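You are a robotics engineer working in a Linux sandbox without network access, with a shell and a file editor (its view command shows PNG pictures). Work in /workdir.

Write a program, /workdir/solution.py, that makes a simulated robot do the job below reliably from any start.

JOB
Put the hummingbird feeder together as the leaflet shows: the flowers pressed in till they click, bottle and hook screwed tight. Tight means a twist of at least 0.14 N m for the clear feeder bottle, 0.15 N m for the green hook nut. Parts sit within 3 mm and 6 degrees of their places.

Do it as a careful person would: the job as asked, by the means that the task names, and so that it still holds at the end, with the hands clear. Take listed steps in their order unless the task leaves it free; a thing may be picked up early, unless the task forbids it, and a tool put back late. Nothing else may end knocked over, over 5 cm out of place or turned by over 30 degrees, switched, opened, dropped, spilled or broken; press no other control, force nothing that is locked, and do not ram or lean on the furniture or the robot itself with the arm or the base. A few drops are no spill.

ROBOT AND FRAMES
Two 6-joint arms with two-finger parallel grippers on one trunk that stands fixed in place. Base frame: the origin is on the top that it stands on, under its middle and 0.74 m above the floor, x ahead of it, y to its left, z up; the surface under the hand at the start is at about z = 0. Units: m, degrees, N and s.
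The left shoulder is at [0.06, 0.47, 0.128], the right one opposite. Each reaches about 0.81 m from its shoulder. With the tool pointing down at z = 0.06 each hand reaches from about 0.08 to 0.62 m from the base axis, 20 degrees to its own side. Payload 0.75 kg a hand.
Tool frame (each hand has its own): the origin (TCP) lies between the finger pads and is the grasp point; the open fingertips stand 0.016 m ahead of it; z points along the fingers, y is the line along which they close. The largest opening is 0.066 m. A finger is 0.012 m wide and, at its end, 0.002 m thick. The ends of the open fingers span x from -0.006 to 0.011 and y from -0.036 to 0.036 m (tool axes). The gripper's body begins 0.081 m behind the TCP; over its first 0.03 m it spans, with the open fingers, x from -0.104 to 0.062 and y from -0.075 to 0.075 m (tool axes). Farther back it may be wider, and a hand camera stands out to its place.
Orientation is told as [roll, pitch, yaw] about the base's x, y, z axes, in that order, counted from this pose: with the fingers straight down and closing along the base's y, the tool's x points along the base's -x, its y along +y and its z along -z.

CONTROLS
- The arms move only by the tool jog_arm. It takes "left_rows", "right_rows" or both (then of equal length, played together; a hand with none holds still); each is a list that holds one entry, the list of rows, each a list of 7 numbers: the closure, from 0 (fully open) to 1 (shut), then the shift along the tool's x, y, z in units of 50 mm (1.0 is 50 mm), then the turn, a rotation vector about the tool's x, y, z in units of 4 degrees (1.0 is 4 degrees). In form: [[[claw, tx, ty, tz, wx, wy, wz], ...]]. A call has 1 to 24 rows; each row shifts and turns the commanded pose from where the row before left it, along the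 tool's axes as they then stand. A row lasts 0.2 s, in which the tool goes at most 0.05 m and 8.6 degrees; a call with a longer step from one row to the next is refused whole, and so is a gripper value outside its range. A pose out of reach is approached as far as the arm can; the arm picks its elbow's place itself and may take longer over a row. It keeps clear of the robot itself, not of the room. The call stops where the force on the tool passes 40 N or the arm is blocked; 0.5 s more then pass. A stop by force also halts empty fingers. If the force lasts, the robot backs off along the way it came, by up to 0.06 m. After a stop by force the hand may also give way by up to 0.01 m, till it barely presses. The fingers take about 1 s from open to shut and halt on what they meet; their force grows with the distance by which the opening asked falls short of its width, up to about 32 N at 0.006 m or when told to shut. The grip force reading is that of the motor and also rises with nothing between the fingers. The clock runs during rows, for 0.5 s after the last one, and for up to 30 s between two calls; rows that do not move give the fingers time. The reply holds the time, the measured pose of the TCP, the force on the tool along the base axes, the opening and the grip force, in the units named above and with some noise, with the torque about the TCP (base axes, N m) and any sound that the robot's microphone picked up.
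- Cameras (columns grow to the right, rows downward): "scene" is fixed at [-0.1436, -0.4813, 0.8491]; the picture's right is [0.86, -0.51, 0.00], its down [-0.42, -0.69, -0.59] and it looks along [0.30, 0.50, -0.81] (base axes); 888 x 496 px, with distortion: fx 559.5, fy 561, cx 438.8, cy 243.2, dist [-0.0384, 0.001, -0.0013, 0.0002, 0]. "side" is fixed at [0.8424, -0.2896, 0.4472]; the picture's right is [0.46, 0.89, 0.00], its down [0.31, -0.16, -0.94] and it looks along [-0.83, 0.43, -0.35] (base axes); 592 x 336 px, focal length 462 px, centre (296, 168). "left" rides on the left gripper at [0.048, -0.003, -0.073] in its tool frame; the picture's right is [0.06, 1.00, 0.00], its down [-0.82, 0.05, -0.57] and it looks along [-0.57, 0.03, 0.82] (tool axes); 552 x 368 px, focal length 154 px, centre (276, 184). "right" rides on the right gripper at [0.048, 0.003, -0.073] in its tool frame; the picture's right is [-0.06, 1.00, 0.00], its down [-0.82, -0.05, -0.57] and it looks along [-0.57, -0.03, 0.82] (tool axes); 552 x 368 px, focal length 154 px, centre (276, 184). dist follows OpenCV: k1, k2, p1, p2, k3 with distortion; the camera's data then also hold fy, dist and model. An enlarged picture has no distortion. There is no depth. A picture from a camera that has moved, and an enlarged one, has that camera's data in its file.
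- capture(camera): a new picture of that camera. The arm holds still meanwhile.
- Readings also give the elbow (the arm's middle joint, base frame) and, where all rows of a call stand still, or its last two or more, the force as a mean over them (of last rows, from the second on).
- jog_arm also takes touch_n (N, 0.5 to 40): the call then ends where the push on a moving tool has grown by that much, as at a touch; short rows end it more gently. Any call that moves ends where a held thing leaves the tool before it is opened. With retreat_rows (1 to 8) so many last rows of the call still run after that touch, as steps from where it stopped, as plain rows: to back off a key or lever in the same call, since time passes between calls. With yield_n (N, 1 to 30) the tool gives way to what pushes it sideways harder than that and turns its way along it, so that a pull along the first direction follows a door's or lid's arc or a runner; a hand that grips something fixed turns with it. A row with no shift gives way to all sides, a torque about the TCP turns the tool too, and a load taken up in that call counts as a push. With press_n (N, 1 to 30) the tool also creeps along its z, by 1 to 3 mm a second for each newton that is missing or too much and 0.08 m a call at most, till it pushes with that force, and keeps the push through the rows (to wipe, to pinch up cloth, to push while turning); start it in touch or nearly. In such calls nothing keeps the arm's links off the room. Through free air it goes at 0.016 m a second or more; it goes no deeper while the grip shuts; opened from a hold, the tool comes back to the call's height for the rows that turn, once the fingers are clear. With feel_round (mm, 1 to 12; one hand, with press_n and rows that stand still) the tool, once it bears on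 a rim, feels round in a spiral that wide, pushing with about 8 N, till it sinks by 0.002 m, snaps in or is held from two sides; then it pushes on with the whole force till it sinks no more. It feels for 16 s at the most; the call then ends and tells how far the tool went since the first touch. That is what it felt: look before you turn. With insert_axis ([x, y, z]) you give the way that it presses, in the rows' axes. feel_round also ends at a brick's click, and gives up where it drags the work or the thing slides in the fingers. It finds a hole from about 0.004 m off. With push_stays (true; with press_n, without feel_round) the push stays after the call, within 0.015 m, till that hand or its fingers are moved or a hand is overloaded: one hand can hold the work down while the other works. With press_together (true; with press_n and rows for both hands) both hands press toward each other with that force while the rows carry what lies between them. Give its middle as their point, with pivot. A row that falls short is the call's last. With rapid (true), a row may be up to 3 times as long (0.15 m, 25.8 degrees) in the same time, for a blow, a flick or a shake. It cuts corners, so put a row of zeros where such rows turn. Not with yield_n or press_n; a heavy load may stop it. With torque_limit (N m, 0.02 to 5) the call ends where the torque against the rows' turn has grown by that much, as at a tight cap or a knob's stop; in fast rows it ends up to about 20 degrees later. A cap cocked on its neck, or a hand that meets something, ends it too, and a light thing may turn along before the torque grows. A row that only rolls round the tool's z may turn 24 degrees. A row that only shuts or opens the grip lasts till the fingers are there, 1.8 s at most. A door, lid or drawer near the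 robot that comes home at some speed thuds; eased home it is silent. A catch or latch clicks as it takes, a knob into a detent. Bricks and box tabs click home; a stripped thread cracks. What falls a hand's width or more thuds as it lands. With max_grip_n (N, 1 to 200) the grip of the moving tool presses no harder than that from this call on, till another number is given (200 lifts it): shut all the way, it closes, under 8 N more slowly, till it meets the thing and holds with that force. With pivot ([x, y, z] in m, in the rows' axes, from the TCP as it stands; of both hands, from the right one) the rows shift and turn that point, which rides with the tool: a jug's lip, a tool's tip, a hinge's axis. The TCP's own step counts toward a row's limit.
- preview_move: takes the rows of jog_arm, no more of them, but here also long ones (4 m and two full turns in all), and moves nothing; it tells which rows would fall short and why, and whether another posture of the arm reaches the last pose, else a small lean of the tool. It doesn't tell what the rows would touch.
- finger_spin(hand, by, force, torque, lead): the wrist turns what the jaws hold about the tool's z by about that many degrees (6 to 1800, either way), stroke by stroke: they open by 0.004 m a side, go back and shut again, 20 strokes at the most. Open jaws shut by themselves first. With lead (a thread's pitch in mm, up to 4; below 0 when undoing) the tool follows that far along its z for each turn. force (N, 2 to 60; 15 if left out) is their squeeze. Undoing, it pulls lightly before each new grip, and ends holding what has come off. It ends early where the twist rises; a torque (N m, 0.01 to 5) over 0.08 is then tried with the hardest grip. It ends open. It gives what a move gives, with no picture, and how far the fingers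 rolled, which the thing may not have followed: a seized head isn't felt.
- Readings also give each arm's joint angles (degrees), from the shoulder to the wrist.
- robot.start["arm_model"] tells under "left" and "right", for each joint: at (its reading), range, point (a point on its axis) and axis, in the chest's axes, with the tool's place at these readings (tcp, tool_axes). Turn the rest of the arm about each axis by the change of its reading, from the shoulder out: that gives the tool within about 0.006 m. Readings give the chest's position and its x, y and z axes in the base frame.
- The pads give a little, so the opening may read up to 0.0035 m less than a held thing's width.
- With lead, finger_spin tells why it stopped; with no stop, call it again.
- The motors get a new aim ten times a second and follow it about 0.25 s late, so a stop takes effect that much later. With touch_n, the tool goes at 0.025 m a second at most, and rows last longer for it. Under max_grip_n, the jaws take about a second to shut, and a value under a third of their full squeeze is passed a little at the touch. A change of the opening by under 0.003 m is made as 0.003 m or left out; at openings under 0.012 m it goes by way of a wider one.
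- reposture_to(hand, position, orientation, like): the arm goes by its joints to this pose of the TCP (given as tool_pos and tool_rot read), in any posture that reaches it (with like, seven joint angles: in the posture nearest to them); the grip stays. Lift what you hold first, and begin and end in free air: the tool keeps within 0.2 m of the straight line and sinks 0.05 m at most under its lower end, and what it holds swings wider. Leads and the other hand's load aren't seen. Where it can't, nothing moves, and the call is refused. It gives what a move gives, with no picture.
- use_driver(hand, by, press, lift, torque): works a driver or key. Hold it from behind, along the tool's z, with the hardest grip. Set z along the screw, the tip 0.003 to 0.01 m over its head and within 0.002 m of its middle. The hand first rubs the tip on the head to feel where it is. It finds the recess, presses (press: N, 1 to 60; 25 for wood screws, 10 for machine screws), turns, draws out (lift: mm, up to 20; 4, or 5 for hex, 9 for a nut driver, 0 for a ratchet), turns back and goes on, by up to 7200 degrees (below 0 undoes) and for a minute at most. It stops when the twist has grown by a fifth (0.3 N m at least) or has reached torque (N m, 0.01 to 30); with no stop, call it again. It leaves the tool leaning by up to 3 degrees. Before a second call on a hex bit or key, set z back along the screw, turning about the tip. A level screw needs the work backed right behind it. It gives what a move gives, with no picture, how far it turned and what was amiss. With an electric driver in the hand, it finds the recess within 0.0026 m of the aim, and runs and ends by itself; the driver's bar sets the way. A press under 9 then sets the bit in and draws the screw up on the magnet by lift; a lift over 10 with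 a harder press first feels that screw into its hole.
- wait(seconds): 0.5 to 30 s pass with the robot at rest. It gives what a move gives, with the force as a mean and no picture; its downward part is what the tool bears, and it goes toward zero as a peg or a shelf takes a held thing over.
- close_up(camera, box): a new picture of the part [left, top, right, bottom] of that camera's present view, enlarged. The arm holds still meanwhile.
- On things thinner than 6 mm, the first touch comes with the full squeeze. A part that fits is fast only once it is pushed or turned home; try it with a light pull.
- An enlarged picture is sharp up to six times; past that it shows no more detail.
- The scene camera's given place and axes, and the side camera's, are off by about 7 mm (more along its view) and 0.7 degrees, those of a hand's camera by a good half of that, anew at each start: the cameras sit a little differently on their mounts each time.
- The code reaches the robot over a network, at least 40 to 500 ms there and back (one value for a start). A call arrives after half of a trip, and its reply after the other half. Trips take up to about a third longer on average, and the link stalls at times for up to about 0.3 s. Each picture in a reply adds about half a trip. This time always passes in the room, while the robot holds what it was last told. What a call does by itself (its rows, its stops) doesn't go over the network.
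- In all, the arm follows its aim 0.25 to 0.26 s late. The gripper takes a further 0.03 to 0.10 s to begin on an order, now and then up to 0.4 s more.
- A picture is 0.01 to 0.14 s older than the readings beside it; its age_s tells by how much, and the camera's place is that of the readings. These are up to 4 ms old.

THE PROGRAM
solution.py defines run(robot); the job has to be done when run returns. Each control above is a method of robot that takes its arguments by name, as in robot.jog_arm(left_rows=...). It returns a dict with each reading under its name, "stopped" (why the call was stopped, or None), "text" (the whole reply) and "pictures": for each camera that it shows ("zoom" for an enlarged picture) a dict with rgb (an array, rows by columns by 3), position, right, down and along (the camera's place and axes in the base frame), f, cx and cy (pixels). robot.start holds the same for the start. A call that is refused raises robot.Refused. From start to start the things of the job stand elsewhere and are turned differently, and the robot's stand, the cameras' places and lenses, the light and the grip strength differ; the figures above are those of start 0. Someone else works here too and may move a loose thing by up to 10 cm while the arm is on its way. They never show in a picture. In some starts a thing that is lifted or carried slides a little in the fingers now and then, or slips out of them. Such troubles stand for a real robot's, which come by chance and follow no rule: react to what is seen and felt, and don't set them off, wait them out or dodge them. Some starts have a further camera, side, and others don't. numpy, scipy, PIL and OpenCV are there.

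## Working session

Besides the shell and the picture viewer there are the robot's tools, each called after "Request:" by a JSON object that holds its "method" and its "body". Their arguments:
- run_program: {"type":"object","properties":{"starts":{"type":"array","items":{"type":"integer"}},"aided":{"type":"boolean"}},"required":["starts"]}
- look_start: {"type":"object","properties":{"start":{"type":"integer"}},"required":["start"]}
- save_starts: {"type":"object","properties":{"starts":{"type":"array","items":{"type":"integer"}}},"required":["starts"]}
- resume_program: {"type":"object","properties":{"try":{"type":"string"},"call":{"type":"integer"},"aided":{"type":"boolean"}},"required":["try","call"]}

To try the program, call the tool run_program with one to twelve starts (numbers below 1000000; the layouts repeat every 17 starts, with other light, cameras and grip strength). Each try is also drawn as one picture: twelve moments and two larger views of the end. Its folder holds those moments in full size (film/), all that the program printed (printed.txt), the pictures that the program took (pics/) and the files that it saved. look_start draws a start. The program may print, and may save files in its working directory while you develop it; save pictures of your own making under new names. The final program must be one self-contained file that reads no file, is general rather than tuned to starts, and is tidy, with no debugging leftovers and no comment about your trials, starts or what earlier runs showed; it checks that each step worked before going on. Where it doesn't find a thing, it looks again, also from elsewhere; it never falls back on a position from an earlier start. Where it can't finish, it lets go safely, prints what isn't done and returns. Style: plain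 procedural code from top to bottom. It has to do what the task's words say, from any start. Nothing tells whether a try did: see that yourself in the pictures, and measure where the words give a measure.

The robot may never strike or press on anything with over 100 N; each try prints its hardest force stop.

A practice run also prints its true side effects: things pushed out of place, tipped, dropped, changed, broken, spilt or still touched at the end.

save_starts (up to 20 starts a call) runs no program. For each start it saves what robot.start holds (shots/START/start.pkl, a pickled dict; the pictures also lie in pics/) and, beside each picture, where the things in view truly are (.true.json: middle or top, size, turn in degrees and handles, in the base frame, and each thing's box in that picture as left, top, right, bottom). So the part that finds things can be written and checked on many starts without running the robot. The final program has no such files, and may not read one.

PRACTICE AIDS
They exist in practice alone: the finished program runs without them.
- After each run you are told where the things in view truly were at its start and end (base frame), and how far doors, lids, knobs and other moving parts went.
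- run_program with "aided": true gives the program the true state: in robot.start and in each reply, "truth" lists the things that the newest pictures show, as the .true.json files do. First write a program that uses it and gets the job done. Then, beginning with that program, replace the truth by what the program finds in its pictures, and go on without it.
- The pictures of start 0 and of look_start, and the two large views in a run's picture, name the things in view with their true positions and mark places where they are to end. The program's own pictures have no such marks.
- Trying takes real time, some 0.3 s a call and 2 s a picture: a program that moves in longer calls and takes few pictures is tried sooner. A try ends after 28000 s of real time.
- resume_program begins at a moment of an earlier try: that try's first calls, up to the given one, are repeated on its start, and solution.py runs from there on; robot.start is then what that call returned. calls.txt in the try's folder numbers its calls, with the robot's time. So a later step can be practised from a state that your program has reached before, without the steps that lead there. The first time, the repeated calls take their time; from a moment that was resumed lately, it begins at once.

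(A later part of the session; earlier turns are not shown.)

Request:
{"method": "run_program", "body": {"starts": [212,213,214,215,216,217,218,219,220,221,222,223], "aided": false}}

```text
start 212: the program ran to its end; ended at 842 s after 520 calls; force stops 0; side effects: none; picture: runs/046_start212/film.png
truly, at the start (base frame, m): red feeder dish middle [0.152, 0.039, 0.02], turned -108.0 degrees; green perch ring middle [0.05, 0.264, 0.006], turned -74.0 degrees; red feeder roof middle [0.235, 0.242, 0.017], turned -95.0 degrees; yellow feeder flower middle [0.007, -0.142, 0.019], turned -64.0 degrees; yellow feeder flower middle [0.033, -0.196, 0.019], turned -64.0 degrees; yellow feeder flower middle [0.061, -0.116, 0.019], turned -64.0 degrees; yellow feeder flower middle [0.087, -0.17, 0.019], turned -64.0 degrees; clear feeder bottle middle [0.09, -0.245, 0.086], turned -64.0 degrees; green hook nut middle [0.27, -0.08, 0.026], turned -110.0 degrees; leaflet middle [0.433, 0.296, 0.133], turned -91.0 degrees; drying board middle [0.062, -0.187, 0.009], turned -64.0 degrees
truly, at the end (base frame, m): red feeder dish middle [0.138, 0.022, 0.02], turned -117.0 degrees; green perch ring middle [0.137, 0.022, 0.012], turned -26.0 degrees; red feeder roof middle [0.137, 0.021, 0.159], turned -125.0 degrees; yellow feeder flower middle [0.175, 0.033, 0.036], turned -103.0 degrees; yellow feeder flower middle [0.126, 0.058, 0.036], turned -39.0 degrees; yellow feeder flower middle [0.15, -0.016, 0.036], turned -69.0 degrees; yellow feeder flower middle [0.1, 0.009, 0.036], turned -129.0 degrees; clear feeder bottle middle [0.138, 0.022, 0.108], turned -71.0 degrees; green hook nut middle [0.138, 0.022, 0.202], turned -112.0 degrees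; leaflet middle [0.433, 0.296, 0.133], turned -91.0 degrees; drying board middle [0.065, -0.188, 0.009], turned -64.0 degrees
The feeder is put together.

start 213: the program ran to its end; ended at 688 s after 464 calls; force stops 0; side effects: none; picture: runs/046_start213/film.png
truly, at the start (base frame, m): red feeder dish middle [0.142, 0.041, 0.02], turned -97.0 degrees; green perch ring middle [0.027, 0.248, 0.006], turned -72.0 degrees; red feeder roof middle [0.241, 0.213, 0.017], turned -104.0 degrees; yellow feeder flower middle [0.02, -0.097, 0.019], turned -94.0 degrees; yellow feeder flower middle [0.015, -0.157, 0.019], turned -94.0 degrees; yellow feeder flower middle [0.08, -0.101, 0.019], turned -94.0 degrees; yellow feeder flower middle [0.075, -0.161, 0.019], turned -94.0 degrees; clear feeder bottle middle [0.04, -0.228, 0.086], turned -94.0 degrees; green hook nut middle [0.22, -0.141, 0.026], turned -67.0 degrees; leaflet middle [0.492, 0.186, 0.133], turned -92.0 degrees; drying board middle [0.045, -0.163, 0.009], turned -94.0 degrees
truly, at the end (base frame, m): red feeder dish middle [0.135, 0.02, 0.02], turned -101.0 degrees; green perch ring middle [0.135, 0.021, 0.012], turned -11.0 degrees; red feeder roof middle [0.134, 0.02, 0.159], turned -134.0 degrees; yellow feeder flower middle [0.167, 0.041, 0.036], turned -115.0 degrees; yellow feeder flower middle [0.113, 0.052, 0.036], turned -127.0 degrees; yellow feeder flower middle [0.157, -0.013, 0.036], turned -83.0 degrees; yellow feeder flower middle [0.102, -0.002, 0.036], turned -114.0 degrees; clear feeder bottle middle [0.135, 0.02, 0.108], turned -103.0 degrees; green hook nut middle [0.135, 0.02, 0.202], turned 95.0 degrees; leaflet middle [0.492, 0.186,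 0.133], turned -92.0 degrees; drying board middle [0.045, -0.165, 0.009], turned -92.0 degrees
The feeder is put together.

start 214: the program ran to its end; ended at 721 s after 495 calls; force stops 0; side effects: none; picture: runs/046_start214/film.png
truly, at the start (base frame, m): red feeder dish middle [0.154, 0.029, 0.02], turned -83.0 degrees; green perch ring middle [0.035, 0.25, 0.006], turned -74.0 degrees; red feeder roof middle [0.222, 0.225, 0.017], turned -91.0 degrees; yellow feeder flower middle [0.054, -0.115, 0.019], turned -94.0 degrees; yellow feeder flower middle [0.05, -0.175, 0.019], turned -94.0 degrees; yellow feeder flower middle [0.114, -0.12, 0.019], turned -94.0 degrees; yellow feeder flower middle [0.11, -0.179, 0.019], turned -94.0 degrees; clear feeder bottle middle [0.075, -0.246, 0.086], turned -94.0 degrees; green hook nut middle [0.182, -0.076, 0.026], turned -88.0 degrees; leaflet middle [0.451, 0.199, 0.133], turned -79.0 degrees; drying board middle [0.08, -0.182, 0.009], turned -94.0 degrees
truly, at the end (base frame, m): red feeder dish middle [0.156, 0.024, 0.02], turned -85.0 degrees; green perch ring middle [0.156, 0.025, 0.012], turned -87.0 degrees; red feeder roof middle [0.155, 0.024, 0.159], turned -92.0 degrees; yellow feeder flower middle [0.181, 0.053, 0.036], turned -109.0 degrees; yellow feeder flower middle [0.125, 0.049, 0.036], turned -157.0 degrees; yellow feeder flower middle [0.186, -0.002, 0.036], turned -96.0 degrees; yellow feeder flower middle [0.131, -0.007, 0.036], turned -97.0 degrees; clear feeder bottle middle [0.156, 0.024, 0.108], turned -120.0 degrees; green hook nut middle [0.156, 0.024, 0.202], turned 76.0 degrees; leaflet middle [0.451, 0.199, 0.133], turned -79.0 degrees; drying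 board middle [0.08, -0.181, 0.009], turned -94.0 degrees
The feeder is put together.

start 215: the program ran to its end; ended at 803 s after 472 calls; force stops 0; side effects: none; picture: runs/046_start215/film.png
truly, at the start (base frame, m): red feeder dish middle [0.182, 0.001, 0.02], turned -102.0 degrees; green perch ring middle [0.032, 0.196, 0.006], turned -66.0 degrees; red feeder roof middle [0.22, 0.19, 0.017], turned -90.0 degrees; yellow feeder flower middle [0.036, -0.123, 0.019], turned -85.0 degrees; yellow feeder flower middle [0.041, -0.183, 0.019], turned -85.0 degrees; yellow feeder flower middle [0.096, -0.118, 0.019], turned -85.0 degrees; yellow feeder flower middle [0.101, -0.178, 0.019], turned -85.0 degrees; clear feeder bottle middle [0.077, -0.249, 0.086], turned -85.0 degrees; green hook nut middle [0.275, -0.144, 0.026], turned -120.0 degrees; leaflet middle [0.431, 0.064, 0.133], turned -83.0 degrees; drying board middle [0.071, -0.184, 0.009], turned -85.0 degrees
truly, at the end (base frame, m): red feeder dish middle [0.179, 0.002, 0.02], turned -110.0 degrees; green perch ring middle [0.179, 0.002, 0.012], turned -20.0 degrees; red feeder roof middle [0.179, 0.002, 0.159], turned -133.0 degrees; yellow feeder flower middle [0.161, 0.037, 0.036], turned -137.0 degrees; yellow feeder flower middle [0.214, 0.018, 0.036], turned -107.0 degrees; yellow feeder flower middle [0.195, -0.034, 0.036], turned -91.0 degrees; yellow feeder flower middle [0.143, -0.015, 0.036], turned -92.0 degrees; clear feeder bottle middle [0.179, 0.002, 0.108], turned -96.0 degrees; green hook nut middle [0.178, 0.002, 0.202], turned 15.0 degrees; drying board middle [0.07, -0.185, 0.009], turned -85.0 degrees; leaflet middle [0.431, 0.064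, 0.133], turned -83.0 degrees
The feeder is put together.

start 216: the program ran to its end; ended at 1059 s after 561 calls; force stops 0; side effects: none; picture: runs/046_start216/film.png
truly, at the start (base frame, m): red feeder dish middle [0.137, 0.058, 0.02], turned -62.0 degrees; green perch ring middle [0.035, 0.28, 0.006], turned -63.0 degrees; red feeder roof middle [0.231, 0.254, 0.017], turned -87.0 degrees; yellow feeder flower middle [0.043, -0.099, 0.019], turned -118.0 degrees; yellow feeder flower middle [0.015, -0.152, 0.019], turned -118.0 degrees; yellow feeder flower middle [0.096, -0.127, 0.019], turned -118.0 degrees; yellow feeder flower middle [0.068, -0.18, 0.019], turned -118.0 degrees; clear feeder bottle middle [0.01, -0.227, 0.086], turned -118.0 degrees; green hook nut middle [0.27, -0.091, 0.026], turned -118.0 degrees; leaflet middle [0.412, 0.262, 0.133], turned -91.0 degrees; drying board middle [0.04, -0.17, 0.009], turned -118.0 degrees
truly, at the end (base frame, m): red feeder dish middle [0.137, 0.02, 0.02], turned -112.0 degrees; green perch ring middle [0.136, 0.02, 0.012], turned -23.0 degrees; red feeder roof middle [0.136, 0.02, 0.159], turned -140.0 degrees; yellow feeder flower middle [0.151, -0.017, 0.036], turned -136.0 degrees; yellow feeder flower middle [0.172, 0.035, 0.036], turned -134.0 degrees; yellow feeder flower middle [0.101, 0.004, 0.036], turned -93.0 degrees; yellow feeder flower middle [0.121, 0.055, 0.036], turned -136.0 degrees; clear feeder bottle middle [0.137, 0.02, 0.108], turned -151.0 degrees; green hook nut middle [0.137, 0.02, 0.202], turned 46.0 degrees; leaflet middle [0.412, 0.262, 0.133], turned -91.0 degrees; drying board middle [0.039, -0.169, 0.009], turned -118.0 degrees
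Trouble: the left arm was stopped on its way.
Trouble: the left arm was stopped on its way.
The feeder is put together.

start 217: the program ran to its end; ended at 928 s after 530 calls; force stops 0; side effects: none; picture: runs/046_start217/film.png
truly, at the start (base frame, m): red feeder dish middle [0.166, 0.007, 0.02], turned -78.0 degrees; green perch ring middle [0.039, 0.28, 0.006], turned -73.0 degrees; red feeder roof middle [0.22, 0.24, 0.017], turned -90.0 degrees; yellow feeder flower middle [0.045, -0.174, 0.019], turned -111.0 degrees; yellow feeder flower middle [0.023, -0.229, 0.019], turned -111.0 degrees; yellow feeder flower middle [0.101, -0.195, 0.019], turned -111.0 degrees; yellow feeder flower middle [0.079, -0.251, 0.019], turned -111.0 degrees; clear feeder bottle middle [0.026, -0.305, 0.086], turned -111.0 degrees; green hook nut middle [0.213, -0.095, 0.026], turned -86.0 degrees; leaflet middle [0.396, 0.167, 0.133], turned -91.0 degrees; drying board middle [0.05, -0.244, 0.009], turned -111.0 degrees
truly, at the end (base frame, m): red feeder dish middle [0.153, 0.01, 0.02], turned -90.0 degrees; green perch ring middle [0.153, 0.011, 0.012], turned -90.0 degrees; red feeder roof middle [0.153, 0.011, 0.159], turned -90.0 degrees; yellow feeder flower middle [0.18, -0.017, 0.036], turned -158.0 degrees; yellow feeder flower middle [0.181, 0.038, 0.036], turned -3.0 degrees; yellow feeder flower middle [0.125, -0.018, 0.036], turned -129.0 degrees; yellow feeder flower middle [0.125, 0.037, 0.036], turned -114.0 degrees; clear feeder bottle middle [0.153, 0.01, 0.108], turned -90.0 degrees; green hook nut middle [0.153, 0.01, 0.202], turned 68.0 degrees; leaflet middle [0.396, 0.167, 0.133], turned -91.0 degrees; drying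 board middle [0.05, -0.247, 0.009], turned -112.0 degrees
The feeder is put together.

start 218: the program ran to its end; ended at 786 s after 508 calls; force stops 0; side effects: none; picture: runs/046_start218/film.png
truly, at the start (base frame, m): red feeder dish middle [0.138, 0.033, 0.02], turned -96.0 degrees; green perch ring middle [0.044, 0.272, 0.006], turned -71.0 degrees; red feeder roof middle [0.255, 0.271, 0.017], turned -53.0 degrees; yellow feeder flower middle [0.025, -0.187, 0.019], turned -82.0 degrees; yellow feeder flower middle [0.033, -0.247, 0.019], turned -82.0 degrees; yellow feeder flower middle [0.084, -0.179, 0.019], turned -82.0 degrees; yellow feeder flower middle [0.092, -0.239, 0.019], turned -82.0 degrees; clear feeder bottle middle [0.072, -0.311, 0.086], turned -82.0 degrees; green hook nut middle [0.281, 0.0, 0.026], turned -59.0 degrees; leaflet middle [0.471, 0.283, 0.133], turned -92.0 degrees; drying board middle [0.063, -0.247, 0.009], turned -82.0 degrees
truly, at the end (base frame, m): red feeder dish middle [0.146, 0.023, 0.02], turned -106.0 degrees; green perch ring middle [0.146, 0.023, 0.012], turned -16.0 degrees; red feeder roof middle [0.146, 0.023, 0.159], turned -52.0 degrees; yellow feeder flower middle [0.127, 0.056, 0.036], turned -104.0 degrees; yellow feeder flower middle [0.112, 0.003, 0.036], turned -118.0 degrees; yellow feeder flower middle [0.18, 0.041, 0.036], turned -98.0 degrees; yellow feeder flower middle [0.165, -0.012, 0.036], turned -103.0 degrees; clear feeder bottle middle [0.146, 0.023, 0.108], turned -142.0 degrees; green hook nut middle [0.146, 0.023, 0.202], turned 63.0 degrees; leaflet middle [0.471, 0.283, 0.133], turned -92.0 degrees; drying board middle [0.063, -0.248, 0.009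], turned -81.0 degrees
The feeder is put together.

start 219: the program ran to its end; ended at 825 s after 531 calls; force stops 0; side effects: none; picture: runs/046_start219/film.png
truly, at the start (base frame, m): red feeder dish middle [0.142, 0.049, 0.02], turned -101.0 degrees; green perch ring middle [0.032, 0.241, 0.006], turned -72.0 degrees; red feeder roof middle [0.234, 0.206, 0.017], turned -95.0 degrees; yellow feeder flower middle [0.05, -0.174, 0.019], turned -83.0 degrees; yellow feeder flower middle [0.057, -0.234, 0.019], turned -83.0 degrees; yellow feeder flower middle [0.109, -0.167, 0.019], turned -83.0 degrees; yellow feeder flower middle [0.116, -0.227, 0.019], turned -83.0 degrees; clear feeder bottle middle [0.094, -0.299, 0.086], turned -83.0 degrees; green hook nut middle [0.247, -0.156, 0.026], turned -109.0 degrees; leaflet middle [0.466, 0.207, 0.133], turned -86.0 degrees; drying board middle [0.087, -0.235, 0.009], turned -83.0 degrees
truly, at the end (base frame, m): red feeder dish middle [0.155, 0.023, 0.02], turned -120.0 degrees; green perch ring middle [0.156, 0.023, 0.012], turned -120.0 degrees; red feeder roof middle [0.155, 0.023, 0.159], turned -111.0 degrees; yellow feeder flower middle [0.145, 0.06, 0.036], turned -101.0 degrees; yellow feeder flower middle [0.192, 0.033, 0.036], turned -151.0 degrees; yellow feeder flower middle [0.165, -0.015, 0.036], turned -102.0 degrees; yellow feeder flower middle [0.117, 0.012, 0.036], turned -131.0 degrees; clear feeder bottle middle [0.155, 0.023, 0.108], turned -113.0 degrees; green hook nut middle [0.155, 0.023, 0.202], turned 48.0 degrees; leaflet middle [0.466, 0.207, 0.133], turned -86.0 degrees; drying board middle [0.089, -0.237, 0.009], turned -84.0 degrees
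The feeder is put together.

start 220: the program ran to its end; ended at 733 s after 502 calls; force stops 0; side effects: none; picture: runs/046_start220/film.png
truly, at the start (base frame, m): red feeder dish middle [0.175, 0.052, 0.02], turned -72.0 degrees; green perch ring middle [0.041, 0.277, 0.006], turned -65.0 degrees; red feeder roof middle [0.239, 0.239, 0.017], turned -103.0 degrees; yellow feeder flower middle [0.021, -0.122, 0.019], turned -87.0 degrees; yellow feeder flower middle [0.024, -0.182, 0.019], turned -87.0 degrees; yellow feeder flower middle [0.081, -0.119, 0.019], turned -87.0 degrees; yellow feeder flower middle [0.084, -0.179, 0.019], turned -87.0 degrees; clear feeder bottle middle [0.057, -0.25, 0.086], turned -87.0 degrees; green hook nut middle [0.201, -0.174, 0.026], turned -122.0 degrees; leaflet middle [0.435, 0.145, 0.133], turned -92.0 degrees; drying board middle [0.054, -0.185, 0.009], turned -87.0 degrees
truly, at the end (base frame, m): red feeder dish middle [0.187, 0.019, 0.02], turned -77.0 degrees; green perch ring middle [0.187, 0.02, 0.012], turned -77.0 degrees; red feeder roof middle [0.187, 0.02, 0.159], turned -158.0 degrees; yellow feeder flower middle [0.207, 0.052, 0.036], turned -116.0 degrees; yellow feeder flower middle [0.153, 0.039, 0.036], turned -149.0 degrees; yellow feeder flower middle [0.22, -0.002, 0.036], turned -103.0 degrees; yellow feeder flower middle [0.166, -0.015, 0.036], turned -104.0 degrees; clear feeder bottle middle [0.187, 0.019, 0.108], turned -119.0 degrees; green hook nut middle [0.187, 0.019, 0.202], turned 31.0 degrees; leaflet middle [0.435, 0.145, 0.133], turned -92.0 degrees; drying board middle [0.053, -0.183, 0.009], turned -88.0 degrees
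The feeder is put together.

start 221: the program ran to its end; ended at 728 s after 494 calls; force stops 0; side effects: none; picture: runs/046_start221/film.png
truly, at the start (base frame, m): red feeder dish middle [0.17, 0.014, 0.02], turned -99.0 degrees; green perch ring middle [0.043, 0.22, 0.006], turned -77.0 degrees; red feeder roof middle [0.229, 0.209, 0.017], turned -92.0 degrees; yellow feeder flower middle [0.016, -0.122, 0.019], turned -85.0 degrees; yellow feeder flower middle [0.021, -0.182, 0.019], turned -85.0 degrees; yellow feeder flower middle [0.075, -0.117, 0.019], turned -85.0 degrees; yellow feeder flower middle [0.08, -0.177, 0.019], turned -85.0 degrees; clear feeder bottle middle [0.057, -0.248, 0.086], turned -85.0 degrees; green hook nut middle [0.15, -0.093, 0.026], turned -113.0 degrees; leaflet middle [0.449, 0.256, 0.133], turned -80.0 degrees; drying board middle [0.051, -0.183, 0.009], turned -85.0 degrees
truly, at the end (base frame, m): red feeder dish middle [0.166, 0.015, 0.02], turned -102.0 degrees; green perch ring middle [0.167, 0.016, 0.012], turned -102.0 degrees; red feeder roof middle [0.166, 0.016, 0.159], turned -105.0 degrees; yellow feeder flower middle [0.199, 0.036, 0.036], turned -146.0 degrees; yellow feeder flower middle [0.146, 0.047, 0.036], turned -56.0 degrees; yellow feeder flower middle [0.188, -0.018, 0.036], turned -83.0 degrees; yellow feeder flower middle [0.133, -0.007, 0.036], turned -100.0 degrees; clear feeder bottle middle [0.166, 0.015, 0.108], turned -107.0 degrees; green hook nut middle [0.166, 0.015, 0.202], turned 22.0 degrees; leaflet middle [0.449, 0.256, 0.133], turned -80.0 degrees; drying board middle [0.05, -0.185, 0.009], turned -85.0 degrees
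The feeder is put together.

start 222: the program ran to its end; ended at 890 s after 586 calls; force stops 0; side effects: none; picture: runs/046_start222/film.png
truly, at the start (base frame, m): red feeder dish middle [0.168, -0.068, 0.02], turned -108.0 degrees; green perch ring middle [0.031, 0.204, 0.006], turned -67.0 degrees; red feeder roof middle [0.226, 0.152, 0.017], turned -92.0 degrees; yellow feeder flower middle [0.075, -0.194, 0.019], turned -93.0 degrees; yellow feeder flower middle [0.072, -0.254, 0.019], turned -93.0 degrees; yellow feeder flower middle [0.135, -0.197, 0.019], turned -93.0 degrees; yellow feeder flower middle [0.132, -0.257, 0.019], turned -93.0 degrees; clear feeder bottle middle [0.098, -0.324, 0.086], turned -93.0 degrees; green hook nut middle [0.271, -0.211, 0.026], turned -69.0 degrees; leaflet middle [0.413, 0.161, 0.133], turned -86.0 degrees; drying board middle [0.102, -0.259, 0.009], turned -93.0 degrees
truly, at the end (base frame, m): red feeder dish middle [0.171, -0.056, 0.02], turned -167.0 degrees; green perch ring middle [0.171, -0.056, 0.012], turned -77.0 degrees; red feeder roof middle [0.171, -0.056, 0.159], turned -90.0 degrees; yellow feeder flower middle [0.137, -0.035, 0.036], turned -165.0 degrees; yellow feeder flower middle [0.149, -0.089, 0.036], turned -163.0 degrees; yellow feeder flower middle [0.191, -0.023, 0.036], turned 165.0 degrees; yellow feeder flower middle [0.203, -0.077, 0.036], turned -147.0 degrees; clear feeder bottle middle [0.171, -0.056, 0.108], turned 50.0 degrees; green hook nut middle [0.171, -0.056, 0.202], turned 86.0 degrees; leaflet middle [0.413, 0.161, 0.133], turned -86.0 degrees; drying board middle [0.102, -0.259, 0.009], turned -93.0 degrees
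Trouble: the bottle is not in the hand as it was gripped.
Trouble: the bottle is not on the feeder.
The feeder is put together.

start 223: the program ran to its end; ended at 821 s after 554 calls; force stops 0; side effects: none; picture: runs/046_start223/film.png
truly, at the start (base frame, m): red feeder dish middle [0.147, 0.049, 0.02], turned -66.0 degrees; green perch ring middle [0.046, 0.259, 0.006], turned -74.0 degrees; red feeder roof middle [0.239, 0.283, 0.017], turned -106.0 degrees; yellow feeder flower middle [0.005, -0.187, 0.019], turned -89.0 degrees; yellow feeder flower middle [0.005, -0.247, 0.019], turned -89.0 degrees; yellow feeder flower middle [0.065, -0.186, 0.019], turned -89.0 degrees; yellow feeder flower middle [0.065, -0.246, 0.019], turned -89.0 degrees; clear feeder bottle middle [0.036, -0.316, 0.086], turned -89.0 degrees; green hook nut middle [0.133, -0.066, 0.026], turned -118.0 degrees; leaflet middle [0.455, 0.188, 0.133], turned -85.0 degrees; drying board middle [0.035, -0.251, 0.009], turned -89.0 degrees
truly, at the end (base frame, m): red feeder dish middle [0.139, 0.021, 0.02], turned -80.0 degrees; green perch ring middle [0.139, 0.021, 0.012], turned 10.0 degrees; red feeder roof middle [0.139, 0.021, 0.159], turned -138.0 degrees; yellow feeder flower middle [0.161, 0.052, 0.036], turned -124.0 degrees; yellow feeder flower middle [0.106, 0.043, 0.036], turned -138.0 degrees; yellow feeder flower middle [0.17, -0.002, 0.036], turned -108.0 degrees; yellow feeder flower middle [0.116, -0.012, 0.036], turned -107.0 degrees; clear feeder bottle middle [0.139, 0.021, 0.108], turned -155.0 degrees; green hook nut middle [0.139, 0.021, 0.202], turned -3.0 degrees; leaflet middle [0.455, 0.188, 0.133], turned -85.0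 degrees; drying board middle [0.036, -0.253, 0.009], turned -90.0 degrees
The feeder is put together.
```

```bash
cd /workdir; ls runs/046_start216 runs/046_start216/film | head -40; head -c 1500 runs/046_start216/calls.txt; ls runs/046_start216/pics | wc -l
```

```text
runs/046_start216:
calls.txt
film
film.png
pics
printed.txt
solution.py

runs/046_start216/film:
00_0s.png
01_42s.png
02_74s.png
03_120s.png
04_172s.png
05_246s.png
06_344s.png
07_476s.png
08_625s.png
09_776s.png
10_912s.png
11_1059s.png
1 1.6 s jog_arm
2 4.8 s jog_arm
3 5.3 s capture
4 6.0 s close_up
5 8.4 s jog_arm
6 14.3 s jog_arm
7 15.5 s jog_arm
8 16.0 s capture
9 16.7 s close_up
10 17.6 s capture
11 18.3 s capture
12 27.9 s jog_arm
13 31.2 s jog_arm
14 31.8 s capture
15 32.5 s close_up
16 36.6 s jog_arm
17 37.0 s capture
18 37.9 s close_up
19 41.1 s jog_arm
20 41.5 s capture
21 42.3 s close_up
22 47.4 s jog_arm
23 51.2 s jog_arm
24 51.7 s capture
25 52.5 s close_up
26 54.7 s jog_arm
27 57.3 s jog_arm
28 57.8 s close_up
29 59.9 s jog_arm
30 60.4 s close_up
31 62.5 s jog_arm
32 63.0 s close_up
33 64.9 s jog_arm
34 66.5 s jog_arm
35 68.2 s jog_arm
36 69.7 s jog_arm
37 70.2 s close_up
38 72.1 s jog_arm
39 74.0 s jog_arm
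40 75.5 s jog_arm
41 77.9 s jog_arm
42 79.3 s jog_arm
43 81.1 s jog_arm
44 83.2 s jog_arm
45 84.3 s jog_arm
46 86.8 s jog_arm
47 87.3 s capture
48 88.1 s close_up
49 89.9 s jog_arm
50 94.4 s jog_arm
51 94.8 s capture
52 95.5 s close_up
53 97.2 s jog_arm
54 100.2 s jog_arm
55 100.8 s capture
56 101.5 s close_up
57 103.3 s jog_arm
58 106.0 s jog_arm
59 106.4 s close_up
60 108.6 s jog_arm
61 109.1 s close_up
62 111.2 s jog_arm
63 111.7 s close_up
64 113.5 s jog_arm
65 114.1 s close_up
66 115.7 s jog_arm
67 117.2 s jog_arm
68 119.5 s jog_arm
69 120.0 s close_up
70 123.9 s jog_arm
71 124.5 s close_up
72 126.7 s jog_arm
73 128.9 s jog_arm
74 131.3 s jog_arm
75 132.7 s jog_arm
76 135.0 s jog_arm
77 136.3 s jog_arm
78 140.1 s jog_arm
79 140.6 s capture
80 141.3 s close_up
81 143.5 s jog_arm
82 146.1310
```

View /workdir/runs/046_start216/film.png

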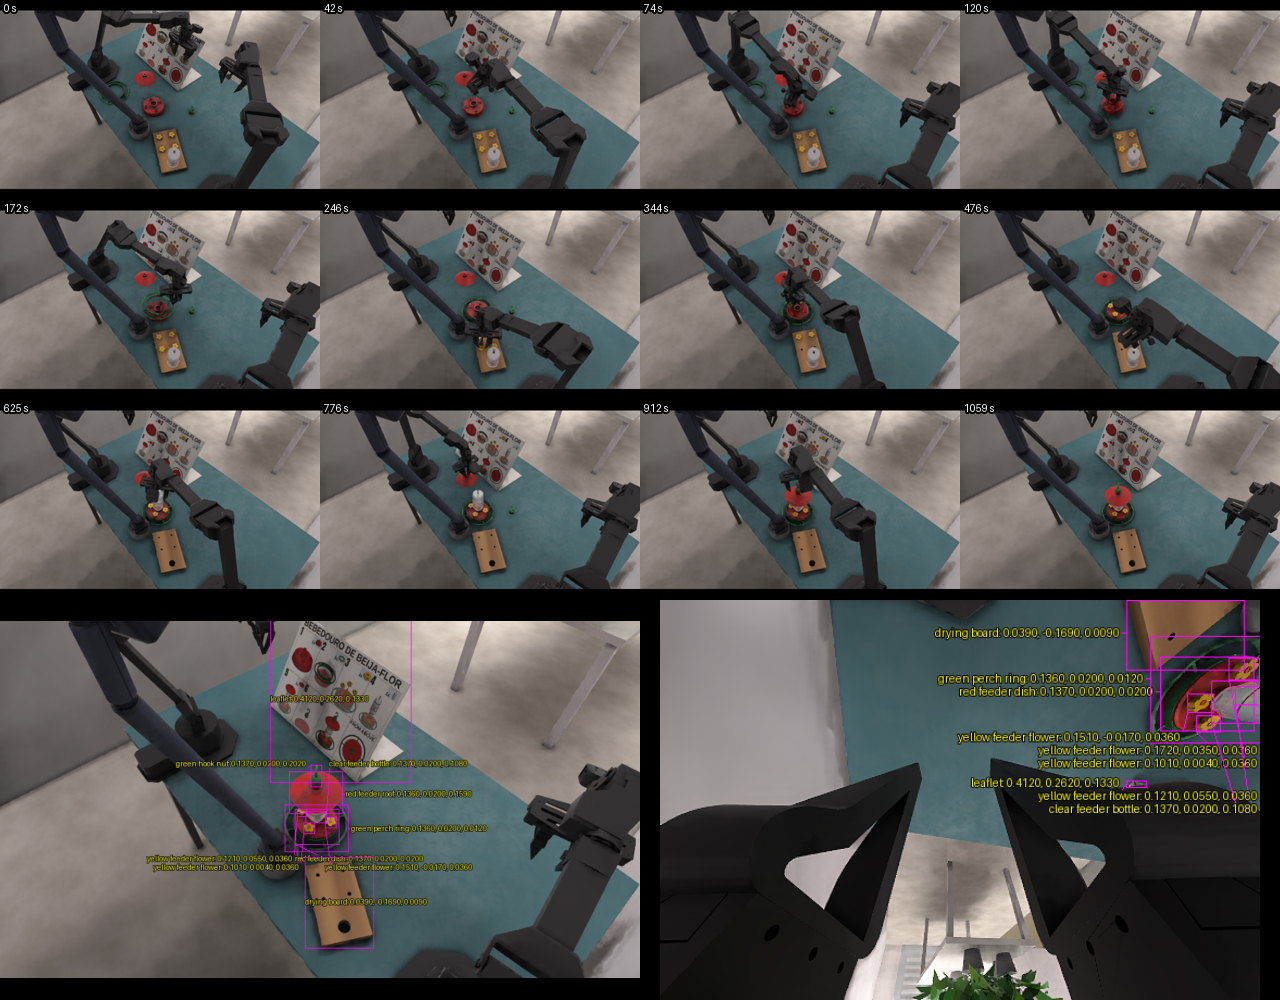

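View /workdir/runs/046_start222/film.png

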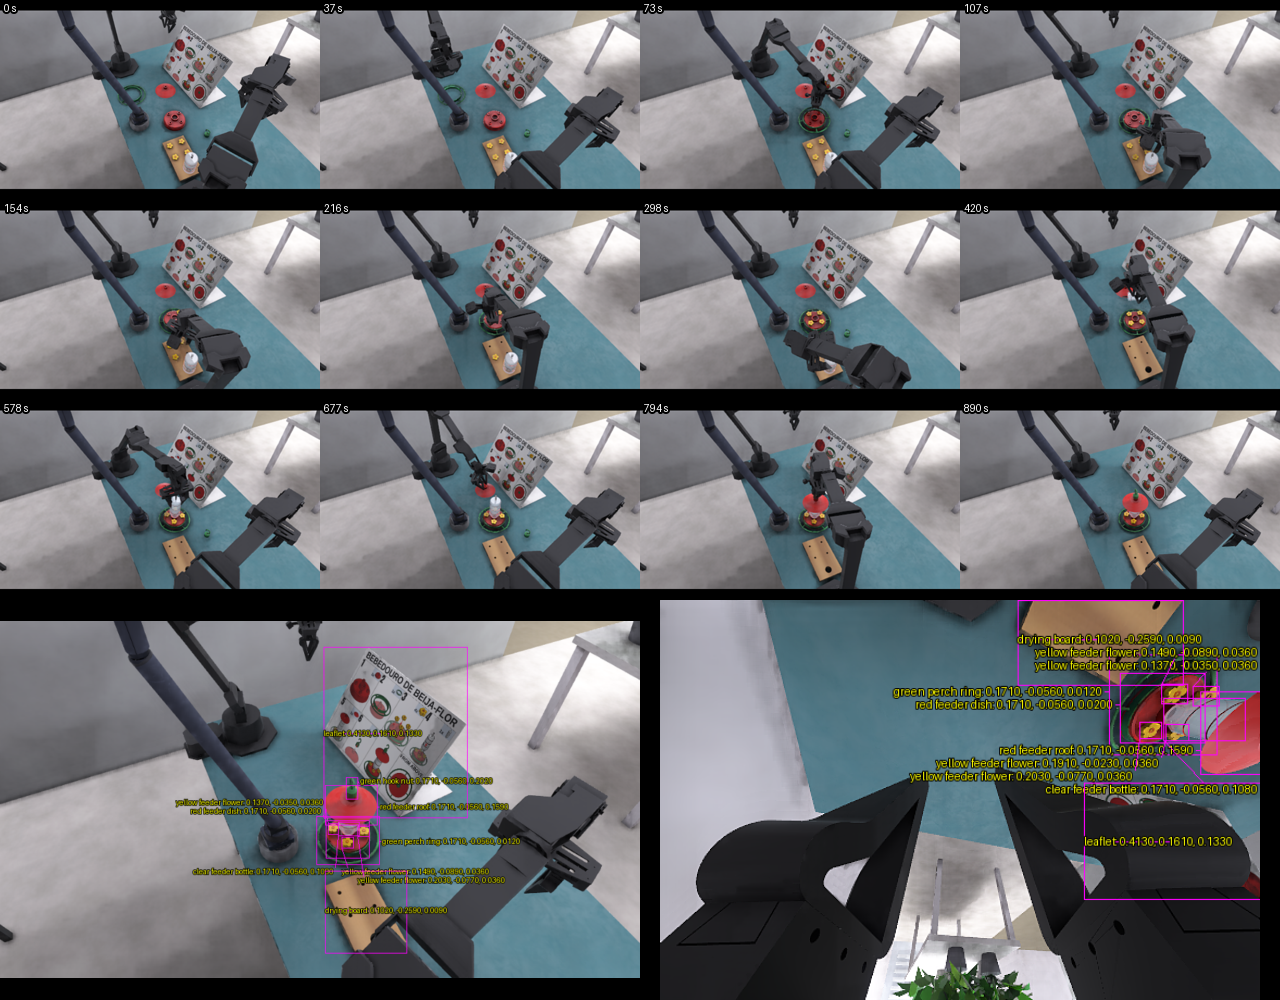

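```bash
cd /workdir && cat runs/046_start222/printed.txt; ls runs/046_start222/pics | grep png | tr '\n' ' '; echo; awk '$2>290 && $2<560' runs/046_start222/calls.txt | grep -v jog_arm | awk '{printf "%s:%s:%s ", $1,$2,substr($4,1,3)}'; echo; cat tools/sheet.py; grep -v -E 'jog_arm$|capture$|close_up$' runs/046_start2*/calls.txt | head
```

```text
Trouble: the bottle is not in the hand as it was gripped.
Trouble: the bottle is not on the feeder.
The feeder is put together.
000_left.png 000_right.png 000_scene.png 000_side.png 003_left.png 004_zoom.png 008_right.png 009_zoom.png 010_scene.png 011_side.png 014_right.png 015_zoom.png 017_right.png 018_zoom.png 021_right.png 022_zoom.png 029_left.png 030_zoom.png 034_zoom.png 036_zoom.png 038_zoom.png 047_zoom.png 051_zoom.png 054_zoom.png 059_zoom.png 063_zoom.png 066_zoom.png 074_zoom.png 080_right.png 081_zoom.png 085_zoom.png 088_zoom.png 092_zoom.png 099_zoom.png 101_zoom.png 108_zoom.png 112_zoom.png 117_zoom.png 121_zoom.png 122_zoom.png 125_right.png 126_zoom.png 129_zoom.png 134_zoom.png 137_zoom.png 140_zoom.png 145_zoom.png 147_zoom.png 156_zoom.png 159_zoom.png 163_zoom.png 171_zoom.png 172_zoom.png 174_right.png 175_zoom.png 178_zoom.png 180_zoom.png 183_zoom.png 185_zoom.png 189_zoom.png 191_zoom.png 201_zoom.png 210_zoom.png 213_zoom.png 219_zoom.png 220_zoom.png 222_right.png 223_zoom.png 226_zoom.png 229_zoom.png 231_zoom.png 233_zoom.png 237_zoom.png 239_zoom.png 245_zoom.png 248_zoom.png 256_zoom.png 257_zoom.png 259_right.png 260_zoom.png 263_zoom.png 265_zoom.png 268_zoom.png 273_zoom.png 281_zoom.png 284_zoom.png 288_zoom.png 292_zoom.png 301_zoom.png 302_zoom.png 303_zoom.png 308_zoom.png 310_zoom.png 312_zoom.png 319_right.png 320_zoom.png 323_right.png 324_zoom.png 325_zoom.png 329_zoom.png 333_left.png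 334_zoom.png 335_zoom.png 336_zoom.png 337_zoom.png 340_zoom.png 341_zoom.png 343_zoom.png 346_zoom.png 351_right.png 352_zoom.png 357_zoom.png 359_zoom.png 361_zoom.png 363_zoom.png 367_zoom.png 370_zoom.png 380_left.png 381_zoom.png 382_zoom.png 383_zoom.png 384_zoom.png 388_zoom.png 391_zoom.png 393_zoom.png 395_zoom.png 401_zoom.png 408_zoom.png 410_zoom.png 419_zoom.png 426_zoom.png 431_zoom.png 440_zoom.png 441_zoom.png 449_zoom.png 461_zoom.png 471_zoom.png 485_zoom.png 488_left.png 489_zoom.png 492_zoom.png 493_zoom.png 496_zoom.png 498_left.png 499_zoom.png 502_zoom.png 506_zoom.png 508_zoom.png 514_zoom.png 523_zoom.png 525_zoom.png 526_zoom.png 538_zoom.png 541_right.png 542_zoom.png 546_zoom.png 548_zoom.png 550_zoom.png 555_zoom.png 563_zoom.png 566_zoom.png 569_zoom.png 571_zoom.png 574_zoom.png 581_zoom.png 594_zoom.png 604_zoom.png 615_zoom.png 639_zoom.png 
225:290.2:cap 226:290.4:clo 229:293.9:clo 231:295.6:clo 233:297.7:clo 238:303.0:clo 246:312.8:clo 248:316.7:clo 252:321.1:clo 256:326.9:clo 264:341.6:clo 265:342.1:clo 266:342.3:clo 271:349.6:clo 273:351.6:clo 275:353.6:clo 281:363.0:cap 282:363.2:clo 285:368.5:cap 286:368.8:clo 287:369.2:clo 290:375.6:clo 294:386.6:cap 295:386.9:clo 296:387.3:clo 297:389.2:clo 298:389.6:clo 301:394.5:clo 302:396.4:clo 303:396.7:clo 306:401.7:clo 311:416.4:cap 312:416.6:clo 316:427.9:clo 318:429.8:clo 320:431.8:clo 322:433.5:clo 326:438.3:clo 328:442.3:clo 338:461.5:cap 339:461.8:clo 340:462.2:clo 341:463.5:clo 342:463.9:clo 345:469.1:clo 348:476.3:clo 350:478.0:clo 352:480.2:clo 358:486.6:clo 364:494.2:clo 366:500.0:clo 375:513.2:clo 381:519.8:clo 386:525.6:clo 395:540.7:clo 396:541.2:clo 
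import sys
from PIL import Image, ImageDraw
def sheet(files,out,cols=2,w=888,crop=None):
    ims=[Image.open(f).convert('RGB') for f in files]
    if crop: ims=[i.crop(crop) for i in ims]
    ims=[i.resize((w,int(i.height*w/i.width)),Image.LANCZOS) for i in ims]
    h=max(i.height for i in ims)
    rows=(len(ims)+cols-1)//cols
    S=Image.new('RGB',(w*cols,h*rows))
    for k,i in enumerate(ims):
        ImageDraw.Draw(i).text((4,4),'/'.join(files[k].split('/')[-3:]),fill=(255,255,0))
        S.paste(i,((k%cols)*w,(k//cols)*h))
    S.save(out)
if __name__=='__main__':
    sheet(sys.argv[4:],sys.argv[1],int(sys.argv[2]),int(sys.argv[3]))
```

```bash
cd /workdir && P=runs/046_start222/pics; python3 tools/sheet.py pics/a.png 5 380 $(for n in 284 288 292 301 302 303 308 310 312 319 320 323 324 325 329 333 334 335 336 337 340 341 343 346 351; do ls $P/${n}_*.png; done)
```

```text
(no output)
```

View /workdir/pics/a.png

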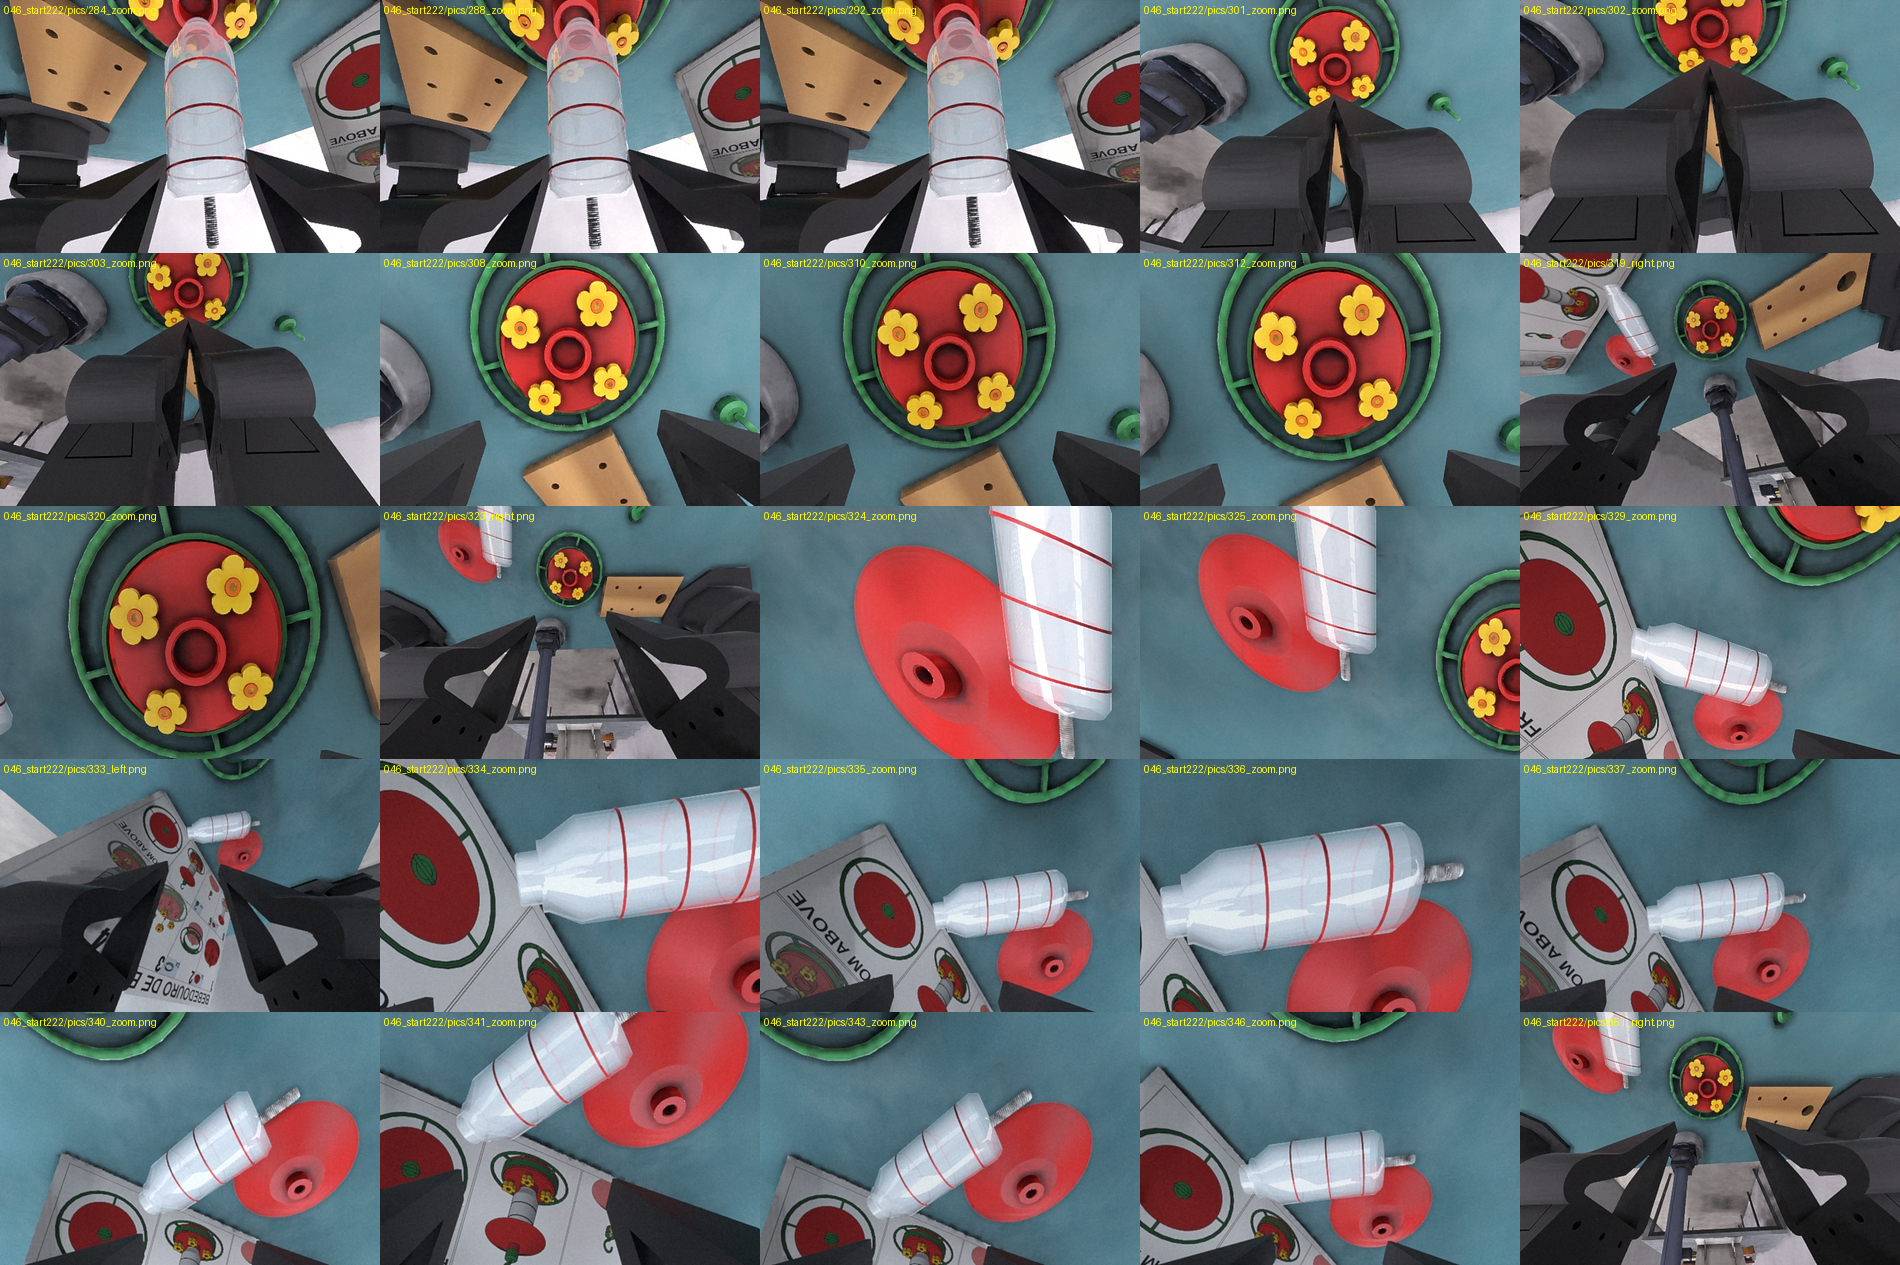

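```bash
cd /workdir && P=runs/046_start222/pics; python3 tools/sheet.py pics/a.png 3 640 $(for n in 265 268 273 281 284 288 292 301 302; do ls $P/${n}_*.png; done); sed -n 228,270p runs/046_start222/calls.txt | tr '\n' ';'; cat $P/292_zoom.json
```

```text
228 293.8 s jog_arm;229 293.9 s close_up;230 295.5 s jog_arm;231 295.6 s close_up;232 297.6 s jog_arm;233 297.7 s close_up;234 299.2 s jog_arm;235 300.4 s jog_arm;236 301.7 s jog_arm;237 302.9 s jog_arm;238 303.0 s close_up;239 304.5 s jog_arm;240 305.8 s jog_arm;241 307.0 s jog_arm;242 308.2 s jog_arm;243 309.8 s jog_arm;244 310.8 s jog_arm;245 312.7 s jog_arm;246 312.8 s close_up;247 316.5 s jog_arm;248 316.7 s close_up;249 318.4 s jog_arm;250 319.7 s jog_arm;251 320.9 s jog_arm;252 321.1 s close_up;253 324.1 s jog_arm;254 325.5 s jog_arm;255 326.8 s jog_arm;256 326.9 s close_up;257 329.0 s jog_arm;258 330.1 s jog_arm;259 332.7 s jog_arm;260 337.4 s jog_arm;261 338.6 s jog_arm;262 339.9 s jog_arm;263 341.5 s jog_arm;264 341.6 s close_up;265 342.1 s close_up;266 342.3 s close_up;267 343.9 s jog_arm;268 345.6 s jog_arm;269 347.4 s jog_arm;270 349.5 s jog_arm;{"position": [0.0975, 0.0067, 0.1674], "right": [0.7424, 0.6654, 0.0773], "down": [0.035, -0.1536, 0.9875], "along": [0.669, -0.7305, -0.1373], "f": 218.2, "cx": 302.1, "cy": 259.8, "age_s": 0.042}
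```

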